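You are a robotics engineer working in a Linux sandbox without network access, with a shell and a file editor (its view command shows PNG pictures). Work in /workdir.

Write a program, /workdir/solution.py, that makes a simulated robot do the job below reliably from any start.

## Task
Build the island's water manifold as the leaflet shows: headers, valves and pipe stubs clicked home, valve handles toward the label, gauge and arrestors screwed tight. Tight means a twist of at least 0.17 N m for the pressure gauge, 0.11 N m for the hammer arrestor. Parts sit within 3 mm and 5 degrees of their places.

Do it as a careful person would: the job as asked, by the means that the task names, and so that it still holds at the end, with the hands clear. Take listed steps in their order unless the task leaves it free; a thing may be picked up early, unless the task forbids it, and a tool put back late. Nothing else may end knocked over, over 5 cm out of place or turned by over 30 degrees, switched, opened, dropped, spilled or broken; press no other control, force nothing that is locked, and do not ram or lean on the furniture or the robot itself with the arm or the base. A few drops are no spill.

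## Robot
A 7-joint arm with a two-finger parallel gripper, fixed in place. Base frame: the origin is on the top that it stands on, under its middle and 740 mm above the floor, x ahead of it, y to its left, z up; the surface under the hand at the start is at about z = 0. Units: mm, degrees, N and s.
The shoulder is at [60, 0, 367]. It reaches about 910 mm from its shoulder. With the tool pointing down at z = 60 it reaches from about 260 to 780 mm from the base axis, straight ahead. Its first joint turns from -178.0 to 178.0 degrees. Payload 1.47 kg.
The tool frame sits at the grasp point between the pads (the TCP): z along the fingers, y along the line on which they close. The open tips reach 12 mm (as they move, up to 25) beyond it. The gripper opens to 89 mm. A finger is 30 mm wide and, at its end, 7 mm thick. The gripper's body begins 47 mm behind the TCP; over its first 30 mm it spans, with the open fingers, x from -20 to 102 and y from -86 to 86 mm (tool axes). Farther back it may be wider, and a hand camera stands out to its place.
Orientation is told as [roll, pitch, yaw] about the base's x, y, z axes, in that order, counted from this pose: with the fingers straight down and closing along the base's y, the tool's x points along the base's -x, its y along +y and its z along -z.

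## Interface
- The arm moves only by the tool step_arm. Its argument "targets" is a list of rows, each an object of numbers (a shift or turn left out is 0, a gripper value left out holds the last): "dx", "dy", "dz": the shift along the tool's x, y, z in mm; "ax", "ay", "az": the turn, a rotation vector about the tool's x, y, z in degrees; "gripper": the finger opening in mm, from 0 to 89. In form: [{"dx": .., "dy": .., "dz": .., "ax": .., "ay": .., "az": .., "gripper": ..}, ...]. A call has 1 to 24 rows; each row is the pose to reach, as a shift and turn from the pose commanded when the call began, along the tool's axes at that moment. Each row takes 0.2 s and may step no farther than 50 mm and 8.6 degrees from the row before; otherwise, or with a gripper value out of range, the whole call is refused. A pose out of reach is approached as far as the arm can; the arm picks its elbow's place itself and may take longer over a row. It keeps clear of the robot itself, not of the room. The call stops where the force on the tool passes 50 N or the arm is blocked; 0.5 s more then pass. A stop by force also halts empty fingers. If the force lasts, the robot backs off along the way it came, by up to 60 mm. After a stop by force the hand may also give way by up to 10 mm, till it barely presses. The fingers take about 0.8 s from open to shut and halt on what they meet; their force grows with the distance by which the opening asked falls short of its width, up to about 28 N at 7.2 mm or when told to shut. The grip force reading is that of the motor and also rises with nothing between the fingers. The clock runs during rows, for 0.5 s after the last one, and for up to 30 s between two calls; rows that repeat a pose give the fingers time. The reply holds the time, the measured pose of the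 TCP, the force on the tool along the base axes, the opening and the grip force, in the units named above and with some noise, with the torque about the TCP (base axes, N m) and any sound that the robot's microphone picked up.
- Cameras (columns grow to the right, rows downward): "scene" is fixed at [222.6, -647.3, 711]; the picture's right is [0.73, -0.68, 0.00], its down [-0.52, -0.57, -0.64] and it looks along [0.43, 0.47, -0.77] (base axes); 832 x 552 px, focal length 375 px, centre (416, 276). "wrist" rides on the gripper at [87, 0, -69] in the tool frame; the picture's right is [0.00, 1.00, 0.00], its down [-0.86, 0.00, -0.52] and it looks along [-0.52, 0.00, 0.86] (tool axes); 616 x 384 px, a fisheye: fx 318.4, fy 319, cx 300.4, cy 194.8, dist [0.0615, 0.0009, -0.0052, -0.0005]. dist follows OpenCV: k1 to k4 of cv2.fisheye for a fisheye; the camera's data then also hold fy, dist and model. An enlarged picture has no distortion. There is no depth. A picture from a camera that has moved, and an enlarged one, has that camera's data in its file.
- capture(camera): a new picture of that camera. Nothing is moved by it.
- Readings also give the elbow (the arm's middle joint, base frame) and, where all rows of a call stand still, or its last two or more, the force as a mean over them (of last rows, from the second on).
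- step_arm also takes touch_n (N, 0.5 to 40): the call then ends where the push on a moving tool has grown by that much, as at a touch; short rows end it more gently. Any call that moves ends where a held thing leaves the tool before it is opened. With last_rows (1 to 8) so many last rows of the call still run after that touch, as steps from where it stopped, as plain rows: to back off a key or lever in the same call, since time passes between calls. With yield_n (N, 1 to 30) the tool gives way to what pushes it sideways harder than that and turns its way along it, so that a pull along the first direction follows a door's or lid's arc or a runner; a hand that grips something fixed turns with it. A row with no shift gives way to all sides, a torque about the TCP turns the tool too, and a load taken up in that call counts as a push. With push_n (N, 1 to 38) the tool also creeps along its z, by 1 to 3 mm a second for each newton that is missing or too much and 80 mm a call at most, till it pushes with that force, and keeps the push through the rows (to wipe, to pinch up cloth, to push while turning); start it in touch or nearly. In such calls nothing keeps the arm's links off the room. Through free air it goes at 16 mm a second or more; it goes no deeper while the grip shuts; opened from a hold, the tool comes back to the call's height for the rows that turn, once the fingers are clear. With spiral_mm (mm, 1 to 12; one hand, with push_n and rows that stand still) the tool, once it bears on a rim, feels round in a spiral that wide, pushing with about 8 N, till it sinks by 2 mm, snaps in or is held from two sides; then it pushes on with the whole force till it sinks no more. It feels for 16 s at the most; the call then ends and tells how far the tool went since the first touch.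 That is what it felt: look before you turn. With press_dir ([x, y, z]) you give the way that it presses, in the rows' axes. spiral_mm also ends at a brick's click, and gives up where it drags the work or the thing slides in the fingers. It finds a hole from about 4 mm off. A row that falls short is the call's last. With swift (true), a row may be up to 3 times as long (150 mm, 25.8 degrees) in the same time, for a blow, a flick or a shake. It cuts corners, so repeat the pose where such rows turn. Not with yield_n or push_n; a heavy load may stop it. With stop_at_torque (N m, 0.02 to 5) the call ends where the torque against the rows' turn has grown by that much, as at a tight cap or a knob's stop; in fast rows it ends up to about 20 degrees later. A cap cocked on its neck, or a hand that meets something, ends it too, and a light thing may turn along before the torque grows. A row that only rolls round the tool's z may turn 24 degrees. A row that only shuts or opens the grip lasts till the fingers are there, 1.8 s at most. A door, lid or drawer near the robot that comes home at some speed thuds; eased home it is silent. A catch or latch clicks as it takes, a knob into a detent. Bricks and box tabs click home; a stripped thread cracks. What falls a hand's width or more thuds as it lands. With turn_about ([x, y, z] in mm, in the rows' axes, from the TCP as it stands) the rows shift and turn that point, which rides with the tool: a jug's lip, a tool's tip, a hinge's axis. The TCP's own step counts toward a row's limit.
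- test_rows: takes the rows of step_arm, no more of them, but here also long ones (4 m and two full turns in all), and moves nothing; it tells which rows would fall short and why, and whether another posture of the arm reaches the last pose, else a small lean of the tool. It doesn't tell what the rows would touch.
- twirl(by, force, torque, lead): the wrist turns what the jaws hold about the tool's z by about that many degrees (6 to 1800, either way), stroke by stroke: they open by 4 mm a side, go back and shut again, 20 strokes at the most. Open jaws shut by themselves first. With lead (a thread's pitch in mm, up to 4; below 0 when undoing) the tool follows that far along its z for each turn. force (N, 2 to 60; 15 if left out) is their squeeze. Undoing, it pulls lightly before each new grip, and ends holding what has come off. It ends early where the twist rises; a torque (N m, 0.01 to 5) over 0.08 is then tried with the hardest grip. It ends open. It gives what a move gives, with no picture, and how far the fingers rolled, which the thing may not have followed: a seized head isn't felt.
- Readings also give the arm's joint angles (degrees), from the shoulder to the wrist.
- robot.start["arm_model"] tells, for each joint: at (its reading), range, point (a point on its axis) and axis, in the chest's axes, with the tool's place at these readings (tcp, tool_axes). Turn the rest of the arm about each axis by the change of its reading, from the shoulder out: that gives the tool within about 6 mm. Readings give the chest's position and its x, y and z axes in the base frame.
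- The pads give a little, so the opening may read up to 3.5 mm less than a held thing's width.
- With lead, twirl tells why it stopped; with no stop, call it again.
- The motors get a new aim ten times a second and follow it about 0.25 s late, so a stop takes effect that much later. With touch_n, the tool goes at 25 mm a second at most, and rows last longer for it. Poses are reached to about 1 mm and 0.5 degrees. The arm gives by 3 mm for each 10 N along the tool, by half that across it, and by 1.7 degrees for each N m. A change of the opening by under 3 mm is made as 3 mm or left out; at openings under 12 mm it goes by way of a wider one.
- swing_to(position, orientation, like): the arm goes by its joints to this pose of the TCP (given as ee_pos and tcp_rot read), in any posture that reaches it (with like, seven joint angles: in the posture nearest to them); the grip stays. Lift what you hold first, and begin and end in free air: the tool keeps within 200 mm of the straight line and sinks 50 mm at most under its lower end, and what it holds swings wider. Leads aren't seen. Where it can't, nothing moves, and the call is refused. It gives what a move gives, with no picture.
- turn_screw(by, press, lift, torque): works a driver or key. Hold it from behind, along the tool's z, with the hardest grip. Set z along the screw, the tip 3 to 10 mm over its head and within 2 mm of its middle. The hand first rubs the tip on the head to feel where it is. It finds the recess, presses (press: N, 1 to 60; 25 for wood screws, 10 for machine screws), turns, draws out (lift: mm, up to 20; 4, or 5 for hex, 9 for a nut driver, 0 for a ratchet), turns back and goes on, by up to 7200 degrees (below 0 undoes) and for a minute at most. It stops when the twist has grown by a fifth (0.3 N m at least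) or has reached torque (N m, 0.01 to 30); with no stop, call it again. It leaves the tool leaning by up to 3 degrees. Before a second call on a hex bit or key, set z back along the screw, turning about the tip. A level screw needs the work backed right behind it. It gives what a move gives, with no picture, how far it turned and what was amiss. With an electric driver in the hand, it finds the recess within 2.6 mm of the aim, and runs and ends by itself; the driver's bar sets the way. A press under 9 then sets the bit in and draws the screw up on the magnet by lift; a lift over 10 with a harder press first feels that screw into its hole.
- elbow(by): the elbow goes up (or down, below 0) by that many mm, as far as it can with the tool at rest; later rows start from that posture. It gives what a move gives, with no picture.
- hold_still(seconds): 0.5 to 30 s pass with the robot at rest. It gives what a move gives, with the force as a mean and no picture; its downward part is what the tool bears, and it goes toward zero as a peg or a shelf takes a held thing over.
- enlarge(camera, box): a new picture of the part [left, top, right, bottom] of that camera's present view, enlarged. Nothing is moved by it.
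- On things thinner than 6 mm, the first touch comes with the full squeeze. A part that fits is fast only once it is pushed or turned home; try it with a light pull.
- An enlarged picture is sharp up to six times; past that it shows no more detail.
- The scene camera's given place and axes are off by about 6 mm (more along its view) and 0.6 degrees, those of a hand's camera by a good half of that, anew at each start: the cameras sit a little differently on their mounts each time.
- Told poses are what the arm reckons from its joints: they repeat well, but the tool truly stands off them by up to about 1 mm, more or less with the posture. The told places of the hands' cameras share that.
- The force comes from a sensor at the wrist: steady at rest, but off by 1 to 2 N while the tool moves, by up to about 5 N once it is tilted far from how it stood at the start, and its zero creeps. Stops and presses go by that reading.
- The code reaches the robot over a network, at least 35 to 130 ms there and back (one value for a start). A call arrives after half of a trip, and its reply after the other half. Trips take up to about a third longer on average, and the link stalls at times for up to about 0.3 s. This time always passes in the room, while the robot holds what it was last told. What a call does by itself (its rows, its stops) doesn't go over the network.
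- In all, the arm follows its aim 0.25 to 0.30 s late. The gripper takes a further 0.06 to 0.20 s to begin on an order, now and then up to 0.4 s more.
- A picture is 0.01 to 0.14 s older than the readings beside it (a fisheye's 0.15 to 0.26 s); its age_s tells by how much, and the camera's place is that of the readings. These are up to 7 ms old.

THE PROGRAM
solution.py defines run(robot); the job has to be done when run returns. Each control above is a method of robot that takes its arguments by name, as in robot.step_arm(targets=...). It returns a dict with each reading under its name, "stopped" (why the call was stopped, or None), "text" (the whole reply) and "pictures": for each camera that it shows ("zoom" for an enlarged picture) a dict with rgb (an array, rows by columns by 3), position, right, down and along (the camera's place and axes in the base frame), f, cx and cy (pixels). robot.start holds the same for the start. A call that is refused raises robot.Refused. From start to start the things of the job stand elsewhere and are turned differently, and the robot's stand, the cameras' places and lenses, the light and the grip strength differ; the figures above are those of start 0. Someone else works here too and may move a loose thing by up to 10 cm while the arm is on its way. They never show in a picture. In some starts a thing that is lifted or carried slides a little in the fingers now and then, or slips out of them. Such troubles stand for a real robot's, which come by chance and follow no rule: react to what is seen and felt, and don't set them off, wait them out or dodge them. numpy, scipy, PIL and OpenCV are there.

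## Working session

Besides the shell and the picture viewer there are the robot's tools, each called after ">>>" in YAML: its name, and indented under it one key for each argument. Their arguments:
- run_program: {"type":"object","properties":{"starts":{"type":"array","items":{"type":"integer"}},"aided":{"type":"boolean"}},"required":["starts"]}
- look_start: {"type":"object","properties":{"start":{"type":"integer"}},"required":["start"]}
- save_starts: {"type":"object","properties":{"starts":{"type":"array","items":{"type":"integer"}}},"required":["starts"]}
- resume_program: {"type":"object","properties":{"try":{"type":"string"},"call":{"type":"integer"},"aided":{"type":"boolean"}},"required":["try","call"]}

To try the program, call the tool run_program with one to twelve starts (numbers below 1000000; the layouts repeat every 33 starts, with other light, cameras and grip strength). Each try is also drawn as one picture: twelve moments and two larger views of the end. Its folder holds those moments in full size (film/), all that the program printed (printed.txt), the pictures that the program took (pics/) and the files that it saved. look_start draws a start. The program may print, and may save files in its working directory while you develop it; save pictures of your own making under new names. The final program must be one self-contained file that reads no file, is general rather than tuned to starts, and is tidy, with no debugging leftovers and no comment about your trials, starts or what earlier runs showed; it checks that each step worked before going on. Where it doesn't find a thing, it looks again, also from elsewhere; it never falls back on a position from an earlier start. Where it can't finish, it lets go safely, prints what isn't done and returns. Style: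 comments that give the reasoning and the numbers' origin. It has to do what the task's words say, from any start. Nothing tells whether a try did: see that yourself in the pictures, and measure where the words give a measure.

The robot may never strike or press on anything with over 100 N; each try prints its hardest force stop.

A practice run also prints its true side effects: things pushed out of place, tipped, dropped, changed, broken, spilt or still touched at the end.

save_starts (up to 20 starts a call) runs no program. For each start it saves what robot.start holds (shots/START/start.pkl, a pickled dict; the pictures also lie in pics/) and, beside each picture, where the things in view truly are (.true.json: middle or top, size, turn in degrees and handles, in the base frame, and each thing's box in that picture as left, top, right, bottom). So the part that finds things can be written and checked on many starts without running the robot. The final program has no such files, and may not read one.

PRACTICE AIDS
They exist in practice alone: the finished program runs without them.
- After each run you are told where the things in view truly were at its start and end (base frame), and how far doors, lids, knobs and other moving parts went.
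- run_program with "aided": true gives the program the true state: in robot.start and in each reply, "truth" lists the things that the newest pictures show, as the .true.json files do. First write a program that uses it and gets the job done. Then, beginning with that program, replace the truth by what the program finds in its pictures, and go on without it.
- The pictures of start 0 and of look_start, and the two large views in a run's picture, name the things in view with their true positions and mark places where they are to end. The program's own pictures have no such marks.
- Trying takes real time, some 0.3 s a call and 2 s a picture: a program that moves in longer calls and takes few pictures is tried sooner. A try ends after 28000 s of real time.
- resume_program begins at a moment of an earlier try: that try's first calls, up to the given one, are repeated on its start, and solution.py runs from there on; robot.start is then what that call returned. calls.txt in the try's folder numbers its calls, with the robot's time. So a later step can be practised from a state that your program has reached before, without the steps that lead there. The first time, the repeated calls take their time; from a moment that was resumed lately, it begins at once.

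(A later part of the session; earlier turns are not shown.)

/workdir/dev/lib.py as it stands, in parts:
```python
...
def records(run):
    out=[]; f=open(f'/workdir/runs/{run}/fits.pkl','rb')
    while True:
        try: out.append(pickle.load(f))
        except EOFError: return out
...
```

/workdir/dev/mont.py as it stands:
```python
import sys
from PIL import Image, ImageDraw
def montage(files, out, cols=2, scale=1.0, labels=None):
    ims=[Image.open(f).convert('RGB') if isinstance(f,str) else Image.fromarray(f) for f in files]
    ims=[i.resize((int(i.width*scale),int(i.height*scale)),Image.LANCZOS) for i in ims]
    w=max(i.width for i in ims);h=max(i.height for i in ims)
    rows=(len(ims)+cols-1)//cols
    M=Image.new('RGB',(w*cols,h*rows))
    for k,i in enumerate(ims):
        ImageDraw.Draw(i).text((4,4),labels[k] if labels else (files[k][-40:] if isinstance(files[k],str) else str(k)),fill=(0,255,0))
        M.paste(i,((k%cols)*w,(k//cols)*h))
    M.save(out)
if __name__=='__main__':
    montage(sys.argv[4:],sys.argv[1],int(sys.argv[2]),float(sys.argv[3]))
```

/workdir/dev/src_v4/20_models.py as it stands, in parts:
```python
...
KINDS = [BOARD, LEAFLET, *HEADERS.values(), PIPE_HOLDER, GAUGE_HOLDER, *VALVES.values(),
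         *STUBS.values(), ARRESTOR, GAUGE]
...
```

```bash
cd /workdir && cut -c1-200 runs/074_start832261/log.txt | grep -v candidate | head -170; dev/py -c "
from lib import *
for i,r in enumerate(records('074_start832261')):
    if r['tag']=='confirm' and KINDS[r['kind']].name=='header': print(i, r.keys() if i<0 else '', KINDS[r['kind']], len(r['views']), r['T'][:3,3], round(float(r.get('met',0)),2), r.get('t'))
" 2>&1 | tail -80
```

```text
calibrated 0.75 [ 2.7 -1.6  1.2] [-0.5 -2.  -0.3] [255.9 -62.8  17.4]
found leaflet 1 of 1 [ 482. -115.   -0.]
found blue header 1 of 1 [265. 205.  21.]
  collars red header [ 393.  -426.2  110.7] [ 467.4 -373.6   67.2]
  collars red header [ 393.  -426.2  110.7] [ 451.7 -376.2   17.4]
  collars red header [ 393.  -426.2  110.7] [ 453.  -417.    11.3]
  collars red header [ 268.1 -477.1   63.6] [ 367.  -477.5   61.9]
  collars red header [ 467.4 -373.6   67.2] [ 393.  -426.2  110.7]
  collars red header [ 451.7 -376.2   17.4] [ 393.  -426.2  110.7]
  collars red header [ 367.  -477.5   61.9] [ 268.1 -477.1   63.6]
  collars red header [ 367.  -477.5   61.9] [ 453.  -417.    11.3]
  collars red header [ 453.  -417.    11.3] [ 393.  -426.2  110.7]
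  collars red header [ 453.  -417.    11.3] [ 367.  -477.5   61.9]
  collars red header [313.8 208.1  71.9] [391.9 142.7  33.8]
  collars red header [391.9 142.7  33.8] [313.8 208.1  71.9]
  merits [np.float64(1.52), np.float64(1.51), np.float64(1.51), np.float64(1.48), np.float64(1.1), np.float64(1.08), np.float64(0.98), np.float64(0.98)]
found red header 1 of 1 [340. 180.  47.]
found pipe holder 1 of 1 [ 321. -478.    3.]
found gauge holder 1 of 1 [306. 377.  -3.]
found blue valve 3 of 3 [  93. -259.   14.] [ 144. -552.   16.] [ 346. -408.   13.]
found red valve 2 of 2 [427. -88.  13.] [ 454. -397.   14.]
found blue stub 3 of 3 [ 221. -478.   49.] [ 322. -478.   49.] [ 421. -478.   48.]
found red stub 2 of 2 [ 272. -477.   49.] [ 372. -478.   49.]
found arrestor 2 of 2 [426. 331.  11.] [392.  80.  12.]
found gauge 1 of 1 [316. 504.  21.]
calibrated 0.84 [ 1.4  0.1 -0.6] [ 2.6 -0.4  0.9] [255.4 -61.7  18.1]
scene 0.98 [ 6.5 -0.4 -2.4] [2.5 1.9 1.2]
board [255.4 -61.7  18.1] -90.05 grey [102. 100.  98.] [105. 100.  94.]
lost sight of red header [338.9 180.2  48.3]
  merits [np.float64(0.96), np.float64(0.73), np.float64(0.57), np.float64(0.54), np.float64(0.51), np.float64(0.51), np.float64(0.43), np.float64(0.38)]
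found red header 0 of 1
lost sight of arrestor [392.1  77.8  12.5]
  collars red header [309.9 207.5  70.7] [393.1 145.6  37.5]
  collars red header [393.1 145.6  37.5] [309.9 207.5  70.7]
  merits [np.float64(1.46), np.float64(1.46), np.float64(1.45), np.float64(1.37), np.float64(1.2), np.float64(1.2), np.float64(1.19), np.float64(0.81)]
found red header 1 of 1 [340. 181.  48.]
found arrestor 0 of 1
found arrestor 1 of 1 [392.  79.  12.]
FOUND red header [339.5 180.6  47.7] x [0.76, -0.58, -0.28] z [-0.44, -0.79, 0.43] raised True t 269.70
plan red header [339.8 180.6  47.6] 2.71 t 281.60
  pick red header [339.8 180.4  48.8] alone d=[-0.5  0.2  0.5] r=[ 2.5  0.2 -0.3] both d=[ 0.  -0.2  1.2] r=[ 1.8 -0.1 -0.5]
  gripped 28.10 of 28.40 aim [0.5 0.2 0.5] F [0.9 0.4 0.8] tilt 29.85 open 34
  sight board 0.89 d=[0.2 0.6 0.1] r=[0. 0. 0.]
  hold red header still 320.00 0.77 d=[1.2 0.3 0.9] r=[ 0.7 -1.4 -0.8]
OVER SEAT red header t 318.80
   refused [ 40.9  13.2 -16.9 115.5 -95.9  14.7  27.1] [  60.6   19.9  -25.   114.3 -124.7  -16.1    9.6] it found no way ther
STAGED DROP red header on gauge holder [257.1 347.3  84. ] t 336.80
lost sight of red header [257.1 347.1  83.8]
  merits [np.float64(0.73), np.float64(0.62), np.float64(0.56), np.float64(0.45), np.float64(0.44), np.float64(0.38)]
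found red header 0 of 1
  collars red header [180.5 317.6  22.9] [280.9 365.1  51.2]
  collars red header [280.9 365.1  51.2] [180.5 317.6  22.9]
  merits [np.float64(1.56), np.float64(1.55), np.float64(1.55), np.float64(1.55), np.float64(1.23), np.float64(1.22), np.float64(1.09), np.float64(1.01)]
found red header 1 of 1 [242. 350.  37.]
FOUND red header [242.5 349.7  37.1] x [-0.89, -0.42, -0.19] z [-0.42, 0.91, -0.01] raised True t 357.20
plan red header [242.5 349.9  36.6] None t 374.70
  layover (np.float64(5.4), array([ 45.8, 408.5,  26.9]))
  pick red header [242.6 349.8  38.1] alone d=[-0.7 -0.9 -0.4] r=[-0.1  0.1 -0.1] both d=[ 0.  -0.1  1.5] r=[-0.  -0.3  0. ]
  gripped 27.60 of 28.40 aim [-0.1  0.1  0.1] F [0.1 0.2 0.5] tilt 17.74 open 34
  hold red header still 154.71 0.83 d=[ 1.8 -1.7  0.5] r=[-0.3 -0.1  0.2]
   ! 439.60 step_arm {'touch_n': 4} {'stopped': 'stopped in row 11: the force on the tool changed by as much as was asked; the commanded po'}
  set down red header [ 56.6 423.7  39.7] short by 0.55 [-0.6 -0.7 -3. ]
plan red header [ 53.2 412.3  20.9] 0.94 t 453.60
  pick red header [ 53.4 412.   21. ] alone d=[ 0.2 -0.3  0.1] r=[-0.  -0.  -0.1] both d=[ 0.2 -0.4  0.1] r=[-0.1 -0.  -0.1]
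  gripped 28.10 of 28.40 aim [0.5 0.4 0. ] F [-0.4 -0.6  0.4] tilt 20.02 open 34
  sight board 0.88 d=[0.  0.5 0.2] r=[0. 0. 0.]
  hold red header still 280.73 0.75 d=[1.  0.3 1. ] r=[-0.3 -0.1 -0. ]
OVER SEAT red header t 488.50
STAGED DROP red header on board [ 256.4 -185.5  102.1] t 493.90
lost sight of red header [ 256.  -185.7  101.8]
  merits [np.float64(1.82), np.float64(1.32), np.float64(1.31), np.float64(0.98), np.float64(0.98), np.float64(0.98)]
found red header 1 of 1 [ 131. -276.   20.]
FOUND red header [ 130.7 -275.6   19.8] x [0.69, -0.73, -0.0] z [0.73, 0.69, -0.0] raised False t 506.80
plan red header [ 131.4 -274.3   19.8] None t 514.30
  layover (np.float64(5.5), array([  15.1, -431.5,   25.2]))
  pick red header [ 131.2 -273.9   19.9] alone d=[-0.1  0.6  0. ] r=[ 0.1  0.1 -0.2] both d=[-0.2  0.4  0. ] r=[ 0.1  0.1 -0.1]
  gripped 28.30 of 28.40 aim [ 0.5  0.3 -0.2] F [-0.2  0.2  0.1] tilt 28.01 open 34
  hold red header still 159.04 0.78 d=[ 1.7 -0.5  0.8] r=[ 0.   0.1 -0. ]
   ! 587.20 step_arm {'touch_n': 4} {'stopped': 'stopped in row 11: the force on the tool changed by as much as was asked; the commanded po'}
  set down red header [  18.1 -415.1   39.1] short by 0.85 [ 0.4 -0.2 -2.3]
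plan red header [  17.  -429.5   21. ] 0.98 t 602.60
  pick red header [  17.3 -429.1   21.1] alone d=[ 0.6  0.7 -0. ] r=[ 0.1  0.1 -0.2] both d=[0.3 0.4 0.1] r=[ 0.1  0.1 -0.1]
  gripped 28.10 of 28.40 aim [ 0.2 -0.1 -0.4] F [-0.1  0.3  1. ] tilt 19.94 open 34
  sight board 0.85 d=[0.1 0.6 0.2] r=[0. 0. 0.]
  hold red header still 276.81 0.74 d=[ 0.7 -2.   0.5] r=[ 0.1 -0.2 -0.1]
OVER SEAT red header t 629.50
STAGED DROP red header on header [246.5 207.8 122. ] t 638.40
lost sight of red header [246.9 207.6 122.5]
  merits [np.float64(1.09), np.float64(0.81), np.float64(0.73), np.float64(0.71), np.float64(0.62), np.float64(0.53), np.float64(0.51), np.float64(0.5)]
found red header 1 of 1 [244. 211.  41.]
FOUND red header [243.9 211.   41. ] x [0.03, 1.0, -0.0] z [-0.0, -0.0, -1.0] raised False t 652.70
plan red header [244.  211.7  46.3] None t 661.30
  layover None
  pick blue header [264.7 205.9  21. ] alone d=[-1.3  0.1  0. ] r=[0. 0. 0.] both d=[-0.3  0.1  0. ] r=[-0.   0.1  0. ]
  gripped 28.30 of 28.40 aim [-0.1  0.3  0.5] F [-1.   0.9  0.6] tilt 0.04 open 34
  hold blue header still 125.76 0.57 d=[-0.8 -1.7  0.1] r=[ 0.7 -0.2 -0.3]
  hold blue header slid 130.79 0.58 d=[-1.1 -1.8  0.1] r=[ 0.9  0.2 -0.3]
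   ! 738.60 step_arm {'touch_n': 4} {'stopped': 'stopped in row 11: the force on the tool changed by as much as was asked; the commanded po'}
  set down blue header [ 72.4 395.   39.9] short by 0.48 [-0.4 -1.2 -4.8]
lost sight of red header [244.1 211.8  48.8]
SETBACK take something is no longer where it was t 755.60
  merits []
found red header 0 of 1
  merits []
found red header 0 of 1
  merits [np.float64(1.25), np.float64(1.19), np.float64(1.03), np.float64(1.01), np.float64(0.94), np.float64(0.7)]
found red header 1 of 1 [ 13. 394.  20.]
FOUND red header [ 12.7 394.3  19.7] x [-0.43, 0.9, -0.01] z [-0.9, -0.43, -0.0] raised False t 768.30
plan red header [ 17.8 394.   39.9] None t 778.10
  layover (np.float64(5.6), array([  15.1, -431.5,   26.9]))
  pick red header [ 17.3 394.2  42.6] alone d=[-0.   0.2  2.2] r=[-1.7 -0.3 -0.6] both d=[-0.5  0.2  2.7] r=[-1.6  0.2 -0.4]
  gripped 27.60 of 28.40 aim [ 0.  -0.   0.1] F [0.8 0.8 1.4] tilt 33.68 open 39
  hold red header still 161.17 0.72 d=[ 1.3  1.8 -0.7] r=[-0.8  0.6  1.3]
  hold red header slid 182.40 0.83 d=[ 2.4  2.7 -0.3] r=[-0.8  0.7  1.2]
   ! 854.50 step_arm {'touch_n': 4} {'stopped': 'stopped in row 11: the force on the tool changed by as much as was asked; the commanded po'}
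  set down red header [  31.2 -438.1   40.7] short by 0.35 [-0.5 -0.6 -3.2]
plan red header [  22.7 -434.3   20.9] 1.18 t 868.20
  pick red header [  22.5 -434.4   21. ] alone d=[-0.5 -0.2  0.1] r=[ 0.1 -0.1 -0. ] both d=[-0.3 -0.   0.1] r=[ 0.1 -0.1  0. ]
  gripped 28.30 of 28.40 aim [ 0.1  0.1 -0.5] F [-0.9  0.1  0.3] tilt 0.18 open 34
  sight board 0.94 d=[-0.2  0.8  0.1] r=[0. 0. 0.]
  hold red header still 309.00 0.87 d=[ 0.6 -1.2  0.9] r=[-0.1  0.3  0.1]
OVER SEAT red header t 901.50
STAGED DROP red header on board [ 308.5 -127.   102.1] t 911.90
lost sight of red header [ 307.9 -127.3  102. ]
  merits [np.float64(1.49), np.float64(1.1), np.float64(1.01), np.float64(0.94), np.float64(0.91), np.float64(0.68)]
found red header 1 of 1 [ 222. -175.   38.]
plan red header [ 222.4 -174.1   37.9] None t 938.20
  layover (np.float64(27.0), array([  15.1, -431.5,   19.8]))
  pick red header [ 223.7 -171.7   39.5] alone d=[1.3 2.4 1.7] r=[-2.   8.6  0.4] both d=[1.3 2.4 1.7] r=[-2.   8.6  0.4]
  gripped 28.10 of 28.40 aim [-0.   0.1 -0. ] F [0.9 0.3 1.8] tilt 37.92 open 34
   refused [-101.9   16.    -8.5  126.3  -91.8  -35.6   62.3] [-110.6   20.4   -2.3  122.5  -58.9   -9.3   31.7] it found no way ther
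  hold red header still 161.02 0.79 d=[-1.1 -0.4 -0.1] r=[-1.5 -0.1 -1.2]
  set down red header [   0.8 -449.5   36. ] short by -1.58 [ 0.1 -0.1 -2.9]
plan blue header [ 46.  377.4  21. ] 2.79 t 1039.20
  pick blue header [ 45.8 377.4  21. ] alone d=[-0.5 -0.2  0. ] r=[-0.   0.  -0.1] both d=[-0.2 -0.  -0. ] r=[-0.  0. -0.]
  gripped 28.10 of 28.40 aim [ 0.2 -0.4  0.5] F [-0.8  0.7 -0.2] tilt 20.00 open 34
   ! 1066.00 step_arm {'touch_n': 20} {'stopped': 'stopped in row 6: the held thing left the tool; the commanded pose is now the measured one'}
SETBACK blue header the part slipped out of the fingers t 1066.00
lost sight of blue header [ 45.9 376.8  50.9]
  merits [np.float64(1.71), np.float64(1.14), np.float64(1.08), np.float64(1.03), np.float64(0.66), np.float64(0.46)]
found blue header 1 of 1 [ 49. 376.  21.]
plan blue header [ 48.6 375.4  21. ] 2.78 t 1095.30
  pick blue header [ 48.5 375.4  21. ] alone d=[-0.8 -0.3  0. ] r=[-0.   0.   0.2] both d=[-0.1  0.  -0. ] r=[-0.   0.   0.1]
  gripped 28.10 of 28.40 aim [0.3 0.4 0. ] F [ 0.2  0.2 -0.4] tilt 20.02 open 34
   ! 1125.10 step_arm  {'stopped': 'stopped in row 3: the held thing left the tool; the commanded pose is now the measured one'}
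SETBACK blue header the part slipped out of the fingers t 1125.10
lost sight of blue header [ 38.4 397.4  86.7]
  measure blue header 1 0.00 d=[0. 0. 0.] r=[0. 0. 0.]
  measure blue header 2 0.00 d=[0. 0. 0.] r=[0. 0. 0.]
  measure blue header 3 0.04 d=[-0.7 -1.2  0.5] r=[-0.5  0.  -0.1]
  merits [np.float64(1.72), np.float64(1.13), np.float64(1.07), np.float64(0.91), np.float64(0.86), np.float64(0.85)]
found blue header 1 of 1 [ 30. 426.  20.]
plan blue header [ 28.5 425.2  19.8] None t 1178.30
  layover (np.float64(9.3), array([315.7, 228.2,  25.2]))
  pick blue header [ 28.9 424.7  19.8] alone d=[ 0.6 -0.5  0. ] r=[-0.2  0.2 -0.2] both d=[ 0.4 -0.5  0. ] r=[-0.2  0.2 -0.1]
  gripped 28.30 of 28.40 aim [-0.6 -0.5  0.1] F [-0.4  0.3  0.2] tilt 27.97 open 34
  hold blue header still 142.94 0.89 d=[-1.   0.3  0.9] r=[0.1 0.  0. ]
   ! 1249.10 step_arm {'touch_n': 4} {'stopped': 'stopped in row 11: the force on the tool changed by as much as was asked; the commanded po'}
  set down blue header [333.6 244.4  39.3] short by 0.36 [-0.7 -0.4 -3.8]
plan blue header [315.4 226.9  21. ] 3.92 t 1271.10
  pick blue header [315.1 227.5  21.1] alone d=[ 0.3  1.6 -0. ] r=[ 0.1 -0.1 -0.2] both d=[-0.3  0.6  0.1] r=[ 0.1  0.1 -0. ]
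  gripped 28.10 of 28.40 aim [-0.2 -0.4  0.1] F [-0.   0.3  1.6] tilt 37.91 open 34
  sight board 0.74 d=[ 1.   0.8 -0.1] r=[0. 0. 0.]
  hold blue header still 329.64 0.77 d=[-0.9 -1.6 -1.5] r=[-0.9 -3.1  0.7]
  insert blue header of 21 [0. 0.] F [-2.7 -0.6  0.9] [-0.4 -0.8 12.4] d=[-0.4 -0.8 12.4] r=[-0.1  0.2 -0.2] tilt 40.59
  pushed d=[-0.9  0.3  1. ] r=[ 0.1  0.5 -0.1] [ 2.3 -0.9 23.5] 0
   ! 1373.20 step_arm {'touch_n': 4} {'stopped': 'stopped in row 19: the force on the tool changed by as much as was asked; the commanded po'}
  touch d=[ 0.2 -0.2  2.6] r=[-0.1 -0.1 -0. ] [0.  0.4 0.7] tilt 8.00 w 0.00
   ! 1377.50 step_arm  {'heard': 'snap'}
  pressed d=[-0.   0.3  1.1] r=[ 0.1 -0.4 -0.1] [ 2.5 -1.  26.7] 1
1  blue header 3 [264.6 205.4  21. ] 0.63 234.3
2  red header 3 [339.5 179.9  46.6] 0.74 234.3
19  blue header 1 [263.4 206.7  21.2] 0.63 247.7
25  blue header 1 [264.2 205.7  21. ] 0.59 253.4
31  blue header 1 [263.7 206.2  21. ] 0.68 269.7
33  red header 1 [340.2 180.6  47.8] 0.82 269.7
34  blue header 2 [264.  205.9  21. ] 0.74 281.6
37  red header 2 [339.5 180.6  47.7] 0.77 281.6
39  red header 1 [339.8 180.6  47.6] 0.71 294.2
40  red header 2 [339.2 180.9  48.1] 0.74 294.2
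43  blue header 1 [264.1 205.7  21. ] 0.66 351.9
48  blue header 1 [264.6 205.4  21. ] 0.84 357.2
53  blue header 2 [264.2 204.3  21. ] 0.77 374.7
58  red header 2 [242.5 349.7  37.1] 0.87 374.7
59  red header 1 [242.5 349.9  36.6] 0.85 409.0
60  red header 2 [241.8 349.   36.3] 0.82 409.0
62  blue header 1 [264.1 205.1  21. ] 0.76 453.6
65  red header 2 [ 45.7 408.2  21. ] 0.82 453.6
66  red header 1 [ 53.2 412.3  20.9] 0.83 465.6
67  red header 2 [ 53.4 412.   21. ] 0.79 465.6
86  red header 2 [ 130.7 -275.6   19.8] 0.82 514.3
87  red header 1 [ 131.4 -274.3   19.8] 0.73 555.8
88  red header 2 [ 131.2 -273.8   19.9] 0.79 555.8
92  red header 2 [  15.  -431.4   21. ] 0.88 602.6
93  red header 1 [  17.  -429.5   21. ] 0.89 608.1
94  red header 2 [  17.7 -428.8   21. ] 0.82 608.1
97  blue header 1 [264.3 204.8  21. ] 0.7 652.7
102  blue header 2 [265.2 205.9  21. ] 0.75 661.3
107  red header 2 [243.9 211.   41. ] 0.84 661.3
108  blue header 1 [265.3 205.8  21. ] 0.81 693.5
112  red header 1 [244.  211.7  46.3] 0.87 693.5
113  blue header 1 [264.9 205.8  21. ] 0.9 702.8
114  blue header 2 [263.6 205.8  21. ] 0.79 702.8
116  blue header 1 [ 46.1 378.4  21. ] 0.62 755.6
121  red header 2 [244.1 211.8  48.8] 0.0 755.6
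130  blue header 1 [ 46.3 378.8  21. ] 0.7 768.3
133  blue header 2 [ 46.8 378.9  21. ] 0.8 778.1
135  red header 2 [ 12.7 394.3  19.7] 0.79 778.1
136  red header 1 [ 17.8 394.   39.9] 0.76 813.7
137  red header 2 [ 17.8 394.2  42.1] 0.79 813.7
141  red header 2 [  15.7 -431.5   21. ] 0.88 868.2
142  red header 1 [  22.7 -434.3   20.9] 0.97 878.7
143  red header 2 [  22.2 -434.5   21. ] 0.92 878.7
161  red header 2 [ 221.5 -175.2   37.9] 0.68 938.2
162  red header 1 [ 222.4 -174.1   37.9] 0.65 975.8
164  blue header 1 [ 46.1 378.   21. ] 0.68 1039.2
165  blue header 1 [ 46.  377.4  21. ] 0.82 1056.1
166  blue header 2 [ 45.5 377.2  21. ] 0.74 1056.1
171  blue header 2 [ 48.5 375.7  21. ] 0.74 1095.3
172  blue header 1 [ 48.6 375.4  21. ] 0.89 1113.4
173  blue header 2 [ 47.8 375.1  21. ] 0.75 1113.4
181  blue header 2 [ 29.8 425.5  19.8] 0.71 1178.3
182  blue header 1 [ 28.5 425.2  19.8] 0.81 1217.5
183  blue header 2 [ 29.1 424.8  19.8] 0.75 1217.5
191  blue header 2 [315.6 228.   21. ] 0.72 1271.1
192  blue header 1 [315.4 226.9  21. ] 0.73 1287.8
193  blue header 2 [315.7 228.4  21. ] 0.62 1287.8
202  red header 2 [  14.5 -431.4   19.8] 0.86 1410.5
203  red header 1 [  13.5 -433.5   19.7] 0.81 1453.6
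204  red header 2 [  14.5 -433.7   19.8] 0.79 1453.6
210  red header 2 [  15.2 -431.5   21. ] 0.9 1499.5
211  red header 1 [  14.9 -433.1   20.9] 0.9 1513.9
212  red header 2 [  15.7 -433.5   21. ] 0.84 1513.9
```

```bash
cd /workdir && cat src/05_debug.py && cat src/80_job.py
```

```text
import numpy as np, pickle, time, traceback, os, resource  #DBG
_LOG = {}  #DBG
np.set_printoptions(precision=1, suppress=True, linewidth=200)  #DBG
def note(*a, to="log.txt"):  #DBG
    if to not in _LOG: _LOG[to] = open(to, "w")  #DBG
    print(*[f"{x:.2f}" if isinstance(x, float) else str(x) for x in a], file=_LOG[to], flush=True)  #DBG
_N = [0, None, None, None]  #DBG
def trace(arm, control, k, r, aim):  #DBG
    o = {a: b for a, b in k.items() if a not in ("targets", "position", "orientation", "like", "seconds", "press_dir")}  #DBG
    x = {a: str(b)[:90] for a, b in r.items() if b and (a in ("stopped", "heard") or a.startswith("out of"))}  #DBG
    note(r["t"], control, len(k.get("targets", "")) or "", o or "", arm.tool[:3, 3], "e", (arm.tool - aim)[:3, 3], "F", arm.force, "M", (arm.torque * 100).round(), "w", arm.width, "q", arm.joints.round().astype(int), x or "", to="trace.txt")  #DBG
    if x: note("   !", r["t"], control, o or "", x)  #DBG
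    _N[0] = r["t"]  #DBG
def off(A, B):  #DBG
    return f"d={B[:3, 3] - A[:3, 3]} r={rotation_vector(B @ inverse(A))}"  #DBG
def record(tag, arm, views, kind, T, others, fitted, met):  #DBG
    number = lambda solids: next(i for i, k in enumerate(KINDS) if k.solids is solids)  #DBG
    pickle.dump(dict(tag=tag, t=_N[0], cams={c.name: (c.mount, c.grey) for c in (arm.wrist, arm.scene)}, kind=KINDS.index(kind), T=T, fitted=fitted, met=met, others=[(number(s), P) for s, P in others], width=arm.width, truth=_N[2], drift=_N[3], tool=arm.tool,  #DBG
                     views=[(np.array(v.picture["position"]), np.array(v.picture["along"]), v.picture["f"], int(v.picture["rgb"][::16, ::16].sum()), v.carrier, v.state) for v in views]), open("fits.pkl", "ab"))  #DBG
def guarded(f):  #DBG
    def g(robot):  #DBG
        try: (resumed if os.path.exists("/workdir/RESUME") else f)(robot)  #DBG
        except Exception: note(traceback.format_exc()); print("CRASH", traceback.format_exc()[-300:])  #DBG
        note("END t", _N[0], "cpu", time.process_time(), "MB", resource.getrusage(0).ru_maxrss // 1024)  #DBG
    return g  #DBG
def resumed(robot):  #DBG
    path, script = open("/workdir/RESUME").read().split("\n", 1)  #DBG
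    class Again:  #DBG
        start = dict(robot.hold_still(seconds=0.5), pictures={c: robot.capture(camera=c)["pictures"][c] for c in ("wrist", "scene")})  #DBG
        def __getattr__(self, name): return getattr(robot, name)  #DBG
    d, job = pickle.load(open(path, "rb")), Job(Again())  #DBG
    for c in (job.arm.wrist, job.arm.scene): c.mount, c.grey = d["cams"][c.name]  #DBG
    for i, T, built, clicked in d["things"]: job.things.append(Thing(KINDS[i], T, built)); job.things[-1].clicked = clicked  #DBG
    job.traces, steps = d["traces"], leaflet_steps(job.things[0])  #DBG
    seats = [s for qs in steps for q in qs for s in q]  #DBG
    for s, (part, done) in zip(seats, d["seats"]): s.part, s.done = part and job.things[part], done  #DBG
    exec(script, dict(globals(), job=job, steps=steps, seats=seats, arm=job.arm))  #DBG
def keep_look(job, view, tag=""):  #DBG
    ok, png = cv2.imencode(".png", np.uint8(view.picture["rgb"]))  #DBG
    pack = lambda ts: [(KINDS.index(t.kind), t.pose, t.built, t.fallen) for t in ts]  #DBG
    pickle.dump(dict(tag=tag, t=_N[0], png=png, picture={k: v for k, v in view.picture.items() if k != "rgb"}, tool=view.carrier, width=job.arm.width, mount=job.arm.wrist.mount, grey=job.arm.wrist.grey, things=pack(job.things), phantoms=pack(job.phantoms)), open("looks.pkl", "ab"))  #DBG
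    return view  #DBG

# ---------------------------------------------------------------------------------------------
# The job
# ---------------------------------------------------------------------------------------------

# How far each part goes into its seat, how much of that way is free of force, and the height over
# its seat below which it is surely off the rim (measured; a held part's height is known to 3 mm).
FITS = {"header": (21, 8, 16.8), "gauge": (8, 8, 4.7), "arrestor": (8, 8, 4.7), "valve": (20, 6, 13),
        "stub": (20, 16, 9)}
# The twist that counts as tight, and the one aimed at: just short of the thread's end (N m).
TWISTS = {"gauge": (0.17, 0.29), "arrestor": (0.11, 0.19)}
THREAD = 4  # a screwed part sinks by this much
PATIENCE = 12  # setbacks at one seat; a part that slips or is moved costs up to three
# Push fits take up to about 35 N; a part slides in the grip from some 24 N on; the robot stops at 50 N.
GRIP_PUSH, FIRM_PUSH = 24, 41
# A chamfer takes a part in from about 1.4 mm off, so tries 2.4 mm apart leave no gaps. They go
# mainly across the pads: on the line along which the fingers close, a held part's place is known.
PECKS = [(0, 0), (2.4, 0), (-2.4, 0), (4.8, 0), (-4.8, 0), (1.2, 2.1), (-1.2, -2.1), (-1.2, 2.1), (1.2, -2.1),
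         (7.2, 0), (-7.2, 0)]


class Seat:
    """A place for a part, at an offset in the frame of the thing or the seat that carries it."""

    def __init__(self, kind, base, offset):
        self.kind, self.base, self.offset = kind, base, offset
        self.part, self.tried, self.done, self.setbacks = None, False, False, 0
        self.trouble = "the work has not come that far"

    @property
    def bearer(self):
        return self.base.part if isinstance(self.base, Seat) else self.base

    @property
    def pose(self):
        return self.bearer.pose @ self.offset

    @property
    def goals(self):
        """(cost, pose) pairs. A valve swivels when home, so its handle can be turned afterwards."""
        if self.kind.name == "header":
            return [(0, self.pose)]
        return [((2 + abs(spin) / 120) * (spin != 0 and self.kind.name == "valve"), self.pose @ turn(Z, spin))
                for spin in range(-160, 181, 20)]


def leaflet_steps(board):
    """The leaflet's steps 2 to 5, each as queues of seats; the queues of a step may take turns.

    The gauge comes before the arrestor next to it, which would be in the way of the turning
    fingers, and each row is filled away from its arrestor, so that the hand has the open side.
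    The near row's stubs come first: its valves can only be reached across the far row.
    """
    headers = {colour: Seat(HEADERS[colour], board, pose((HEADER_MIDDLE[colour], y, CLIP_FLOOR + TUBE_HEIGHT)))
               for colour, y in ROW.items()}

    def on(colour, kind, x, height):
        return Seat(kind, headers[colour], pose((x - HEADER_MIDDLE[colour], 0, height)) @ turn(Z, -90))

    def in_port(colour, kind, x):
        return on(colour, kind, x, PORT_TOP - FITS[kind.name][0] - kind.corners[:, 2].min())

    valves = {colour: [on(colour, VALVES[colour], x, SPIGOT_TOP + 10) for x in SPIGOTS[colour]] for colour in ROW}
    return [[[seat] for seat in headers.values()],
            [[in_port("blue", GAUGE, PORTS["blue"][0]), in_port("blue", ARRESTOR, PORTS["blue"][1])],
             [in_port("red", ARRESTOR, PORTS["red"][0])]],
            list(valves.values()),
            [[Seat(STUBS[colour], valve, pose(Z * 50)) for colour in ROW for valve in valves[colour]]]]


class Job(Bench):
    """The building of the manifold."""

    # ----- getting a part to its seat -----

    def loose(self, kind):
        return [thing for thing in self.things if thing.kind is kind and not thing.built]

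    def easiest(self, seats):
        """The (seat, part) that can be joined most easily; one that needs a layover if none can at once."""
        pairs = [(seat, thing) for seat in seats for thing in self.loose(seat.kind)]
        if not pairs:
            raise Setback(f"no {seats[0].kind} can be found")
        # One that has fallen onto something goes first: it may pin another down, and on the board
        # each part that is built in takes room from the hand.
        pairs = [(seat, thing) for seat, thing in pairs if thing.raised and thing.mishaps < 6] or pairs
        best = (np.inf, min(pairs, key=lambda pair: pair[1].mishaps))
        for seat, thing in pairs:
            plan = self.space(thing).transfer(thing, seat.goals)
            cost = plan[0] + 2 * thing.mishaps if plan else np.inf
            best = min(best, (cost, (seat, thing)), key=lambda entry: entry[0])
            if cost < 1.5:
                break
        return best[1]

    def fetch(self, seat, thing):
        """Takes the part, and is True if it can go to its seat. Else it eases the next try."""
        view = self.inspect(thing)
        space = self.space(thing)
        direct = space.transfer(thing, seat.goals)
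        note("plan", thing.kind, thing.place, direct and direct[0], "t", _N[0])  #DBG
        # A plan that costs this much is cramped in more than one way; a layover may open a roomier one.
        if not direct or direct[0] > 5.5:
            plan, places = space.layover(thing, seat.goals) or (None, None)
            note("  layover", plan and (round(plan[0], 1), plan[3][:3, 3]))  #DBG
            if plan and (not direct or plan[0] + 3 < direct[0]):
                thing.mishaps += plan[0] > DEAD_END
                self.pick(thing, plan[1], plan[2], view)
                self.set_down(places)
                return False
        if direct:
            self.pick(thing, direct[1], direct[2], view)
            return True
        self.make_room(thing)
        return False

    def make_room(self, thing):
        """Moves away a loose part that keeps the hand from this one, or rolls this one into the open."""
        fixed = [other for other in self.others(thing) if other.built or other.kind.name not in FITS]
        space, options = Space(fixed), []
        for grasp in grasps(thing):
            stance = space.stance(thing.pose @ grasp.pose, grasp.width)
            if stance and leaves_room(thing, stance):
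                hand = carry(stance.tool, np.vstack(hand_points(stance.opening)))
                blockers = [other for other in self.others(thing) if other not in fixed
                            and min(other.gap(hand + stance.way * out).min() for out in (0, 30, 60)) < 6]
                cost = len(blockers) + (grasp.cost + stance.cost) / 4
                options += [(cost + blocker.mishaps, blocker) for blocker in blockers]
        plan = (thing.mishaps or not options) and self.space(thing).rolling(thing)
        if plan:
            self.roll_out(thing, *plan)
        elif options:
            self.move_aside(min(options, key=lambda entry: entry[0])[1])
        else:
            if thing.kind is GAUGE:  # in a nook, a shadow may have passed for it
                self.forget(thing)
            raise Setback(f"the hand can't get at the {thing.kind}")

    def roll_out(self, thing, stance, stroke, shift):
        """Rolls a part under the fingertips. The next look tells how far it has come."""
        arm = self.arm
        self.travel(stance.joints, 0)
        arm.grip(0)
        arm.settle(shifted(stance.tool, Z * 10))
        arm.rest()
        unloaded = arm.force
        arm.move(shifted(stance.tool, -Z * 3), 1.2, touch_n=3)
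        arm.bear_down(unloaded, 7, stance.tool[2, 3] - 5)  # enough for the pads not to skid
        note("  roll", thing.kind, thing.place, stroke, off(stance.tool, arm.tool), arm.force - unloaded)  #DBG
        arm.shift(stroke, 2, touch_n=10)
        note("  rolled", off(stance.tool, arm.tool), arm.force - unloaded)  #DBG
        arm.shift(Z * 5, 0.7)  # slowly, so that it is not set rolling
        arm.shift(Z * LIFT, 15, touch_n=12)
        thing.pose = shifted(thing.pose, shift)

    def move_aside(self, thing):
        view = self.inspect(thing)
        plan, places = self.space(thing).layover(thing, []) or (None, None)
        if not plan:
            thing.mishaps += 1
            raise Setback(f"the {thing.kind} is in the way and can't be moved")
        self.pick(thing, plan[1], plan[2], view)
        self.set_down(places)

    def feel_in(self, kind, T, unloaded):
        """Lowers the held part toward the tool pose T; on a rim, tries round about. True once it is in.

        It lifts between tries: dragged over a valve's rim, a stub would turn that valve.
        """
        arm = self.arm
        depth, free, entered = FITS[kind.name]
        across = unit(np.cross(T[:3, 1], Z))
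        for aside in np.array(PECKS) @ (across, np.cross(Z, across)):
            arm.settle(shifted(T, aside + Z * (depth + 3)))
            arm.move(shifted(T, aside + Z * (depth - free)), 1.2, touch_n=5)
            first = arm.tool  #DBG
            arm.bear_down(unloaded, 13, T[2, 3] + min(depth - free + 1.5, entered - 0.3))
            note("  insert", kind, "of", depth, aside[:2], "F", arm.force - unloaded, (first - T)[:3, 3], off(T, arm.tool), "tilt", angle_between(T[:3, 2], -Z))  #DBG
            self.still_held()
            height = arm.tool[2, 3] - T[2, 3]
            if height < entered:
                return True
            if kind.name in TWISTS:
                entered = max(entered, height - 3.5)  # a thread's way in is short; the rim as felt is the better guide
            arm.ease_off(unloaded)
            arm.shift(Z * 4, 4)
        return False

    def insert(self, seat):
        """Puts the held part into its seat, pushes it in as far as the grip allows, and lets go."""
        arm, thing = self.arm, self.held
        depth, seat.tried = FITS[thing.kind.name][0], True
        for _ in range(2):
            # From this high, the camera sees the part's end clear of the seat.
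            goal, stance, T = self.bring(seat.goals, depth + 35, seat.bearer)
            arm.settle(shifted(T, Z * (depth + 8)))
            arm.rest()
            unloaded, snaps = arm.force, arm.snaps
            if self.feel_in(thing.kind, T, unloaded):
                break
        else:
            raise Setback(f"the {thing.kind} does not find its way in")
        met = arm.bear_down(unloaded, 8 if thing.kind.name in TWISTS else GRIP_PUSH, T[2, 3] - 8)
        note("  pushed", off(T, arm.tool), arm.force - unloaded, arm.snaps - snaps)  #DBG
        if arm.snaps == snaps and arm.force[2] - unloaded[2] < 2.5:
            raise Setback(f"the {thing.kind} has gone past its seat")
        arm.ease_off(unloaded)
        # The height can deceive, where the part has slid in the fingers; on a rim it would topple.
        if arm.snaps == snaps and thing.kind.name != "header" and not arm.caught():
            raise Setback(f"the {thing.kind} stands on the rim of its seat")
        # A valve's gripping end resists for the last 11 to 15 mm; its other end slides on freely.
        if thing.kind.name == "valve" and arm.snaps == snaps and met < T[2, 3] + 7:
            arm.shift(Z * depth, 3, touch_n=15)
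            if not arm.stopped:
                self.hold = self.hold @ END_OVER_END
                raise Setback(f"the {thing.kind} is upside down")
        self.let_go(stance)
        # It is in its seat, at whatever turn about its axis it was brought.
        thing.pose, thing.built, thing.clicked = goal, True, arm.snaps > snaps
        seat.part = thing

    # ----- making it fast -----
< truncated lines 265-271 >
...ind.colour] if kind.name == "header" else 0
        opening, slope = (13, 2) if kind.name == "valve" else (0, 6)
        stance = self.space(thing).pressing(carry(thing.pose, (along, 0, kind.corners[:, 2].max())), opening,
                                            [(tilt, tilt / slope) for tilt in (0, 8, 16, 24)], thing.mishaps)
        if not stance:
            raise Setback(f"no room to press the {kind} home")
        self.travel(stance.joints, opening)
        arm.grip(opening)
        arm.settle(shifted(stance.tool, Z * (FITS[kind.name][0] + 6)))
        arm.rest()
        unloaded, snaps, lowest = arm.force, arm.snaps, stance.tool[2, 3] - 3
        arm.move(shifted(stance.tool, -Z * 4), 1.5, touch_n=4)
        proud = arm.tool[2, 3] - stance.tool[2, 3]
        note("  touch", off(stance.tool, arm.tool), arm.force - unloaded, "tilt", angle_between(stance.tool[:3, 2], -Z), "w", arm.width)  #DBG
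        if arm.snaps == snaps:
            arm.bear_down(unloaded, FIRM_PUSH, lowest)
        # One that stands proud and hasn't clicked is cocked on its seat.
        for radius in (1.5, 3):
            if arm.snaps == snaps and proud > 2 and arm.tool[2, 3] > lowest and not arm.stopped:
                arm.rock(radius)
                note("  rocked", radius, off(stance.tool, arm.tool), arm.force - unloaded)  #DBG
        note("  pressed", off(stance.tool, arm.tool), arm.force - unloaded, arm.snaps - snaps)  #DBG
        arm.ease_off(unloaded)
        arm.move(stance.above, 10)
        return arm.snaps > snaps

    def tighten(self, thing):
        """Screws a part in by strokes till the wrist feels the twist that is aimed at."""
        arm = self.arm
        needed, aim = TWISTS[thing.kind.name]
        width, holds = HOLDS[thing.kind.name]
        plan = self.space(thing).stroke(frame(thing.place, Z, X) @ slanted(0, holds[0][1], 0, width, 1), width)
        if not plan:
            raise Setback(f"no room to turn the {thing.kind}")
        T, joints, span = plan
        self.travel(joints, width + 10)
        arm.grip(width + 10)
        arm.settle(shifted(T, Z * 24))
        arm.settle(T)
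        note("  turning", thing.kind, span, arm.joints.round())  #DBG
        total, held_back, careful = 0, 0, 0
        # The thread takes three turns; twice that many mean that it has not caught.
        while total < 2200:
            arm.rest()
            unloaded, zero = arm.force, arm.torque[2]
            arm.grip(0)
            if abs(arm.width - width) > 4:
                arm.grip(width + 10)
                raise Setback(f"the {thing.kind} is not between the fingers")
            start, turned, twist = arm.tool, 0, 0
            while turned < span - 4 and twist < aim:
                before = turned
                if careful:
                    arm.roll(3, 3.1)
                else:
                    arm.roll(span - turned, 12, 1.2 * (turned == 0), stop_at_torque=0.9 * needed + 0.02)
                turned = (rotation_vector(inverse(start) @ arm.tool)[2] + 30) % 360 - 30
                twist = arm.torque[2] - zero
                # A stop by torque comes late and backs off, so the end is felt for in small steps.
                careful = 8 if arm.stopped or twist > 0.6 * needed else max(0, careful - 1)
                held_back += twist > 1.3 * needed
                note("  stroke", round(total + turned), twist, "F", arm.force - unloaded, "z", arm.tool[2, 3] - T[2, 3])  #DBG
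                if "blocked" in str(arm.stopped) or held_back > 12 or turned < before - 30:
                    break
            total += max(turned, 20)
            if twist >= aim or held_back > 12:
                arm.roll(-1.7 * twist, 3)  # the arm is wound up by 1.7 degrees per N m
                arm.grip(width + 10)
                arm.shift(Z * 45, 8, touch_n=12)
                thing.pose = shifted(thing.pose, -Z * THREAD)
                return
            # A tool that turns off the part's axis is pushed aside, by 6.7 N for each mm.
            swing = (turn(-Z, turned) - np.eye(4))[:2, :2]
            if turned > 50:
                offset = np.linalg.solve(swing, (arm.force - unloaded)[:2] / 6.7)
                T = shifted(T, np.r_[np.clip(-0.6 * offset, -1, 1), 0])
            arm.grip(width + 10)
            arm.roll(-turned, 23)
            arm.move(T)
        arm.shift(Z * 45, 8, touch_n=12)
        raise Setback(f"the {thing.kind} turns without getting tight")

    def measure(self, thing):
        """Looks at a built-in part from close by. Returns its pose as seen, or None if it isn't there."""
        kind, T = thing.kind, thing.pose
        others = neighbours(self.others(thing), kind, T)
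        views = []
        for look in range(3):
            # Each look is from elsewhere, and after a mishap all of them are.
            bearing = azimuth(T[:3, 0]) + (90 if kind.name == "header" else 20) + 120 * look + 50 * thing.mishaps
            distance = 150 + kind.radius / 2 + 35 * ((look + thing.mishaps) % 3)
            views.append(self.go_and_look(thing.place, distance, kind.radius + 15, bearing=bearing))
            fitted, met = refit_built(views, kind, T, others)
            note("  measure", kind, len(views), met, off(T, fitted))  #DBG
            record("measure", self.arm, views, kind, T, others, fitted, met)  #DBG
            # One view leaves the depth open; it will do where it shows all as expected.
            expected = np.linalg.norm((fitted - T)[:3, 3]) < 3.5 and kind.name != "header"
            if met > CONFIRMED and (expected or len(views) > 1):
                return fitted
        return None

    def swivel(self, thing, wanted, closing=None):
        """Grips a part in its seat, and turns it by this angle, or by as much of it as there is room for."""
        arm, space, width = self.arm, self.space(thing), HOLDS[thing.kind.name][0]
        for angle in np.clip(wanted, [-100, -50, -20], [100, 50, 20]):
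            stance = space.swivel(thing, angle, closing)
            if stance:
                break
        else:
            raise Setback(f"no room to grip the {thing.kind} in its seat")
        self.travel(stance.joints, stance.opening)
        arm.grip(stance.opening)
        arm.settle(shifted(stance.tool, stance.way * 30))
        arm.settle(stance.tool)
        arm.grip(0)
        note("  swivel", angle, "tilt", angle_between(stance.tool[:3, 2], -Z), "w", arm.width, arm.force)  #DBG
        start = arm.tool
        if abs(arm.width - width) < 4:
            spins = np.linspace(0, angle, int(abs(angle) / 6) + 2)[1:]
            arm.step([inverse(arm.aim) @ turn(Z, spin, thing.place) @ arm.aim for spin in spins])
        thing.pose = thing.pose @ turn(Z, rotation_vector(arm.tool @ inverse(start))[2])
        arm.grip(stance.opening)
        arm.shift(stance.way * LIFT, 8, touch_n=12)

    def aim_handle(self, seat, seen):
        """Turns a valve, which has just been seen, till its handle points to the label."""
        thing = seat.part
        for _ in range(7):
            if seen is None:
                thing.mishaps += 1
                raise Setback(f"the handle of the {thing.kind} can't be made out")
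            spin = (azimuth(seen[:3, 0]) - azimuth(seat.pose[:3, 0]) + 180) % 360 - 180
            thing.pose = seat.pose @ turn(Z, spin)
            note("  spin", spin)  #DBG
            # Half of the 5 degrees that are allowed is left for the error of the pictures.
            if abs(spin) < 2.5:
                return
            self.swivel(thing, -spin)
            seen = self.measure(thing)
        raise Setback(f"the handle of the {thing.kind} does not come round to the label")

    def set_upright(self, seat, seen):
        """Straightens a stub, which has just been seen, by closing the fingers on it where it should be."""
        # Its middle, which has to be within 3 mm, is off by half as much as its top.
        for tolerance in (2.5, 3, 4.5):
            if seen is None:
                break
            lean = (seen[:3, 3] + 40 * seen[:3, 2] * np.sign(seen[2, 2]) - seat.pose[:3, 3]) * (1, 1, 0)
            note("  lean", lean)  #DBG
            if np.linalg.norm(lean) < tolerance:
                return
            self.swivel(seat.part, 0, unit(lean))
            seen = self.measure(seat.part)
        raise Setback(f"the {seat.kind} does not stand upright")

    def make_fast(self, seat):
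        """Checks that the part is in its seat, and clicks it home or screws it tight."""
        thing, name = seat.part, seat.kind.name
        if name not in TWISTS and not thing.clicked:
            thing.clicked, thing.presses = self.press(thing), thing.presses + 1
        seen = self.measure(thing)
        shift = None if seen is None else (seen - thing.pose)[:3, 3]
        # 4.5 mm are the 3 that are allowed, and the error of the pictures.
        if seen is None or np.linalg.norm(shift[:2]) > 4.5 or (abs(shift[2]) > 6 and name in TWISTS):
            if thing.clicked:
                raise Setback(f"the {thing.kind} has clicked, but does not show in its seat")
            seat.part, thing.built = None, False
            if seen is None:
                self.forget(thing)
            else:
                thing.pose = seen
            raise Setback(f"the {thing.kind} has not stayed in its seat")
        if name in TWISTS:
            self.tighten(thing)
        elif not thing.clicked:
            if thing.presses % 2 == 0:
                # It has to come out again; a valve or a stub to be tried with its other end.
                seat.part, thing.built = None, False
                thing.pose = seen @ END_OVER_END if thing.kind.two_ended else seen
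            raise Setback(f"the {thing.kind} does not click home")
        elif name == "header":
            # The clips fix all but its place along them.
            thing.pose = seat.pose @ pose(X * carry(inverse(seat.pose), seen[:3, 3])[0])
        elif name == "valve":
            self.aim_handle(seat, seen)
        else:
            self.set_upright(seat, seen)
            self.aim_handle(seat.base, self.measure(seat.bearer))  # the stub may have turned its valve
        seat.done = True

    # ----- the whole -----

    def reclaim(self, seat):
        """Looks whether a part that has got lost is in its seat after all, or lies on it."""
        thing = Thing(seat.kind, shifted(seat.pose, Z * 6 * (seat.setbacks // 2 % 3)), fallen=True)
        thing.mishaps = int(seat.setbacks)
        self.things.append(thing)  # the hand keeps clear of it meanwhile
        try:
            seen = self.measure(thing)
        finally:
            self.things.remove(thing)
        if seen is not None:
            self.things.append(thing)
            thing.pose, thing.built = seen, np.linalg.norm((seen - seat.pose)[:2, 3]) < 3
            if thing.built:
                turned = seen if thing.kind.two_ended else seat.pose
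                seat.part, thing.pose = thing, pose(seat.pose[:3, 3], turned[:3, :3])

    def advance(self, seats):
        """Does the next thing toward filling one of these seats."""
        seat, thing = seats[0], None
        try:
            for seat in seats:
                if seat.tried and not seat.part and self.missing(seat.kind):
                    self.reclaim(seat)
            seat = next((seat for seat in seats if seat.part), seats[0])
            if not seat.part:
                self.restock(KINDS if self.traces else [seat.kind for seat in seats if not self.loose(seat.kind)])
                seat, thing = self.easiest(seats)
                # A part that lies loose in or across the seat has to go first.
                room = Thing(seat.kind, seat.pose)
                thing = next((other for other in self.things if not other.built and other.kind.name in FITS
                              and room.gap(other.points).min() < 10), thing)
                if not (self.fetch(seat, thing) if thing.kind is seat.kind else self.move_aside(thing)):
                    seat.setbacks, seat.trouble = seat.setbacks + 0.5, "no way to its seat was found"
                    return
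                self.insert(seat)
            self.make_fast(seat)
            note("DONE", seat.kind, "t", _N[0], "cpu", time.process_time())  #DBG
        except (Setback, self.arm.robot.Refused) as setback:
            note("SETBACK", seat.kind, setback, "t", _N[0])  #DBG
            seat.setbacks += 1
            seat.trouble = setback
            if thing or seat.part:
                (thing or seat.part).mishaps += 1
            self.recover()

    def build(self, steps):
        """Works through the steps in their order. A seat is given up after so many setbacks."""
        for queues in steps:
            while True:
                waiting = [[seat for seat in queue if not seat.done and seat.setbacks < PATIENCE
                            and (not isinstance(seat.base, Seat) or seat.base.done)] for queue in queues]
                seats = [queue[0] for queue in waiting if queue]
                if not seats:
                    break
                pickle.dump(self.snapshot(steps), open(f"state_{_N[0]:.1f}.pkl", "wb"))  #DBG
                self.advance(seats)

    def stand_back(self):
        """Takes the open hand well away from the work."""
        self.recover()
        with contextlib.suppress(Setback, self.arm.robot.Refused):  # it is clear of everything already
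            self.go_and_look(self.board[:3, 3], 450)

    def snapshot(self, steps):  #DBG
        seats = [s for qs in steps for q in qs for s in q]  #DBG
        return dict(cams={c.name: (c.mount, c.grey) for c in (self.arm.wrist, self.arm.scene)}, traces=self.traces, things=[(KINDS.index(t.kind), t.pose, t.built, t.clicked) for t in self.things],  #DBG
                    seats=[(s.part and self.things.index(s.part), s.done) for s in seats])  #DBG


@guarded  #DBG
def run(robot):
    job = Job(robot)
    for height in (520, 570, 470):
        try:
            job.survey(height)
            break
        except (Setback, robot.Refused) as setback:
            note("SETBACK survey", setback)  #DBG
            trouble = setback
    else:
        print(f"Nothing is done: {trouble}.")
        return
    steps = leaflet_steps(job.things[0])
    seats = [seat for queues in steps for queue in queues for seat in queue]
    try:
        job.build(steps)
        # The hand has worked close by the stubs and their valves' handles, so each is looked at once more.
        for seat in seats:
            seat.done &= seat.kind.name != "stub"
        job.build(steps)
    except Exception as error:  # whatever it is, the hand still has to let go and get clear
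        note(traceback.format_exc())  #DBG
        print(f"The work is broken off: {error!r}.")
    job.stand_back()
    for seat in seats:
        if not seat.done:
            print(f"Not done: one {seat.kind} ({seat.trouble}).")
    if all(seat.done for seat in seats):
        print("The manifold is built.")
```

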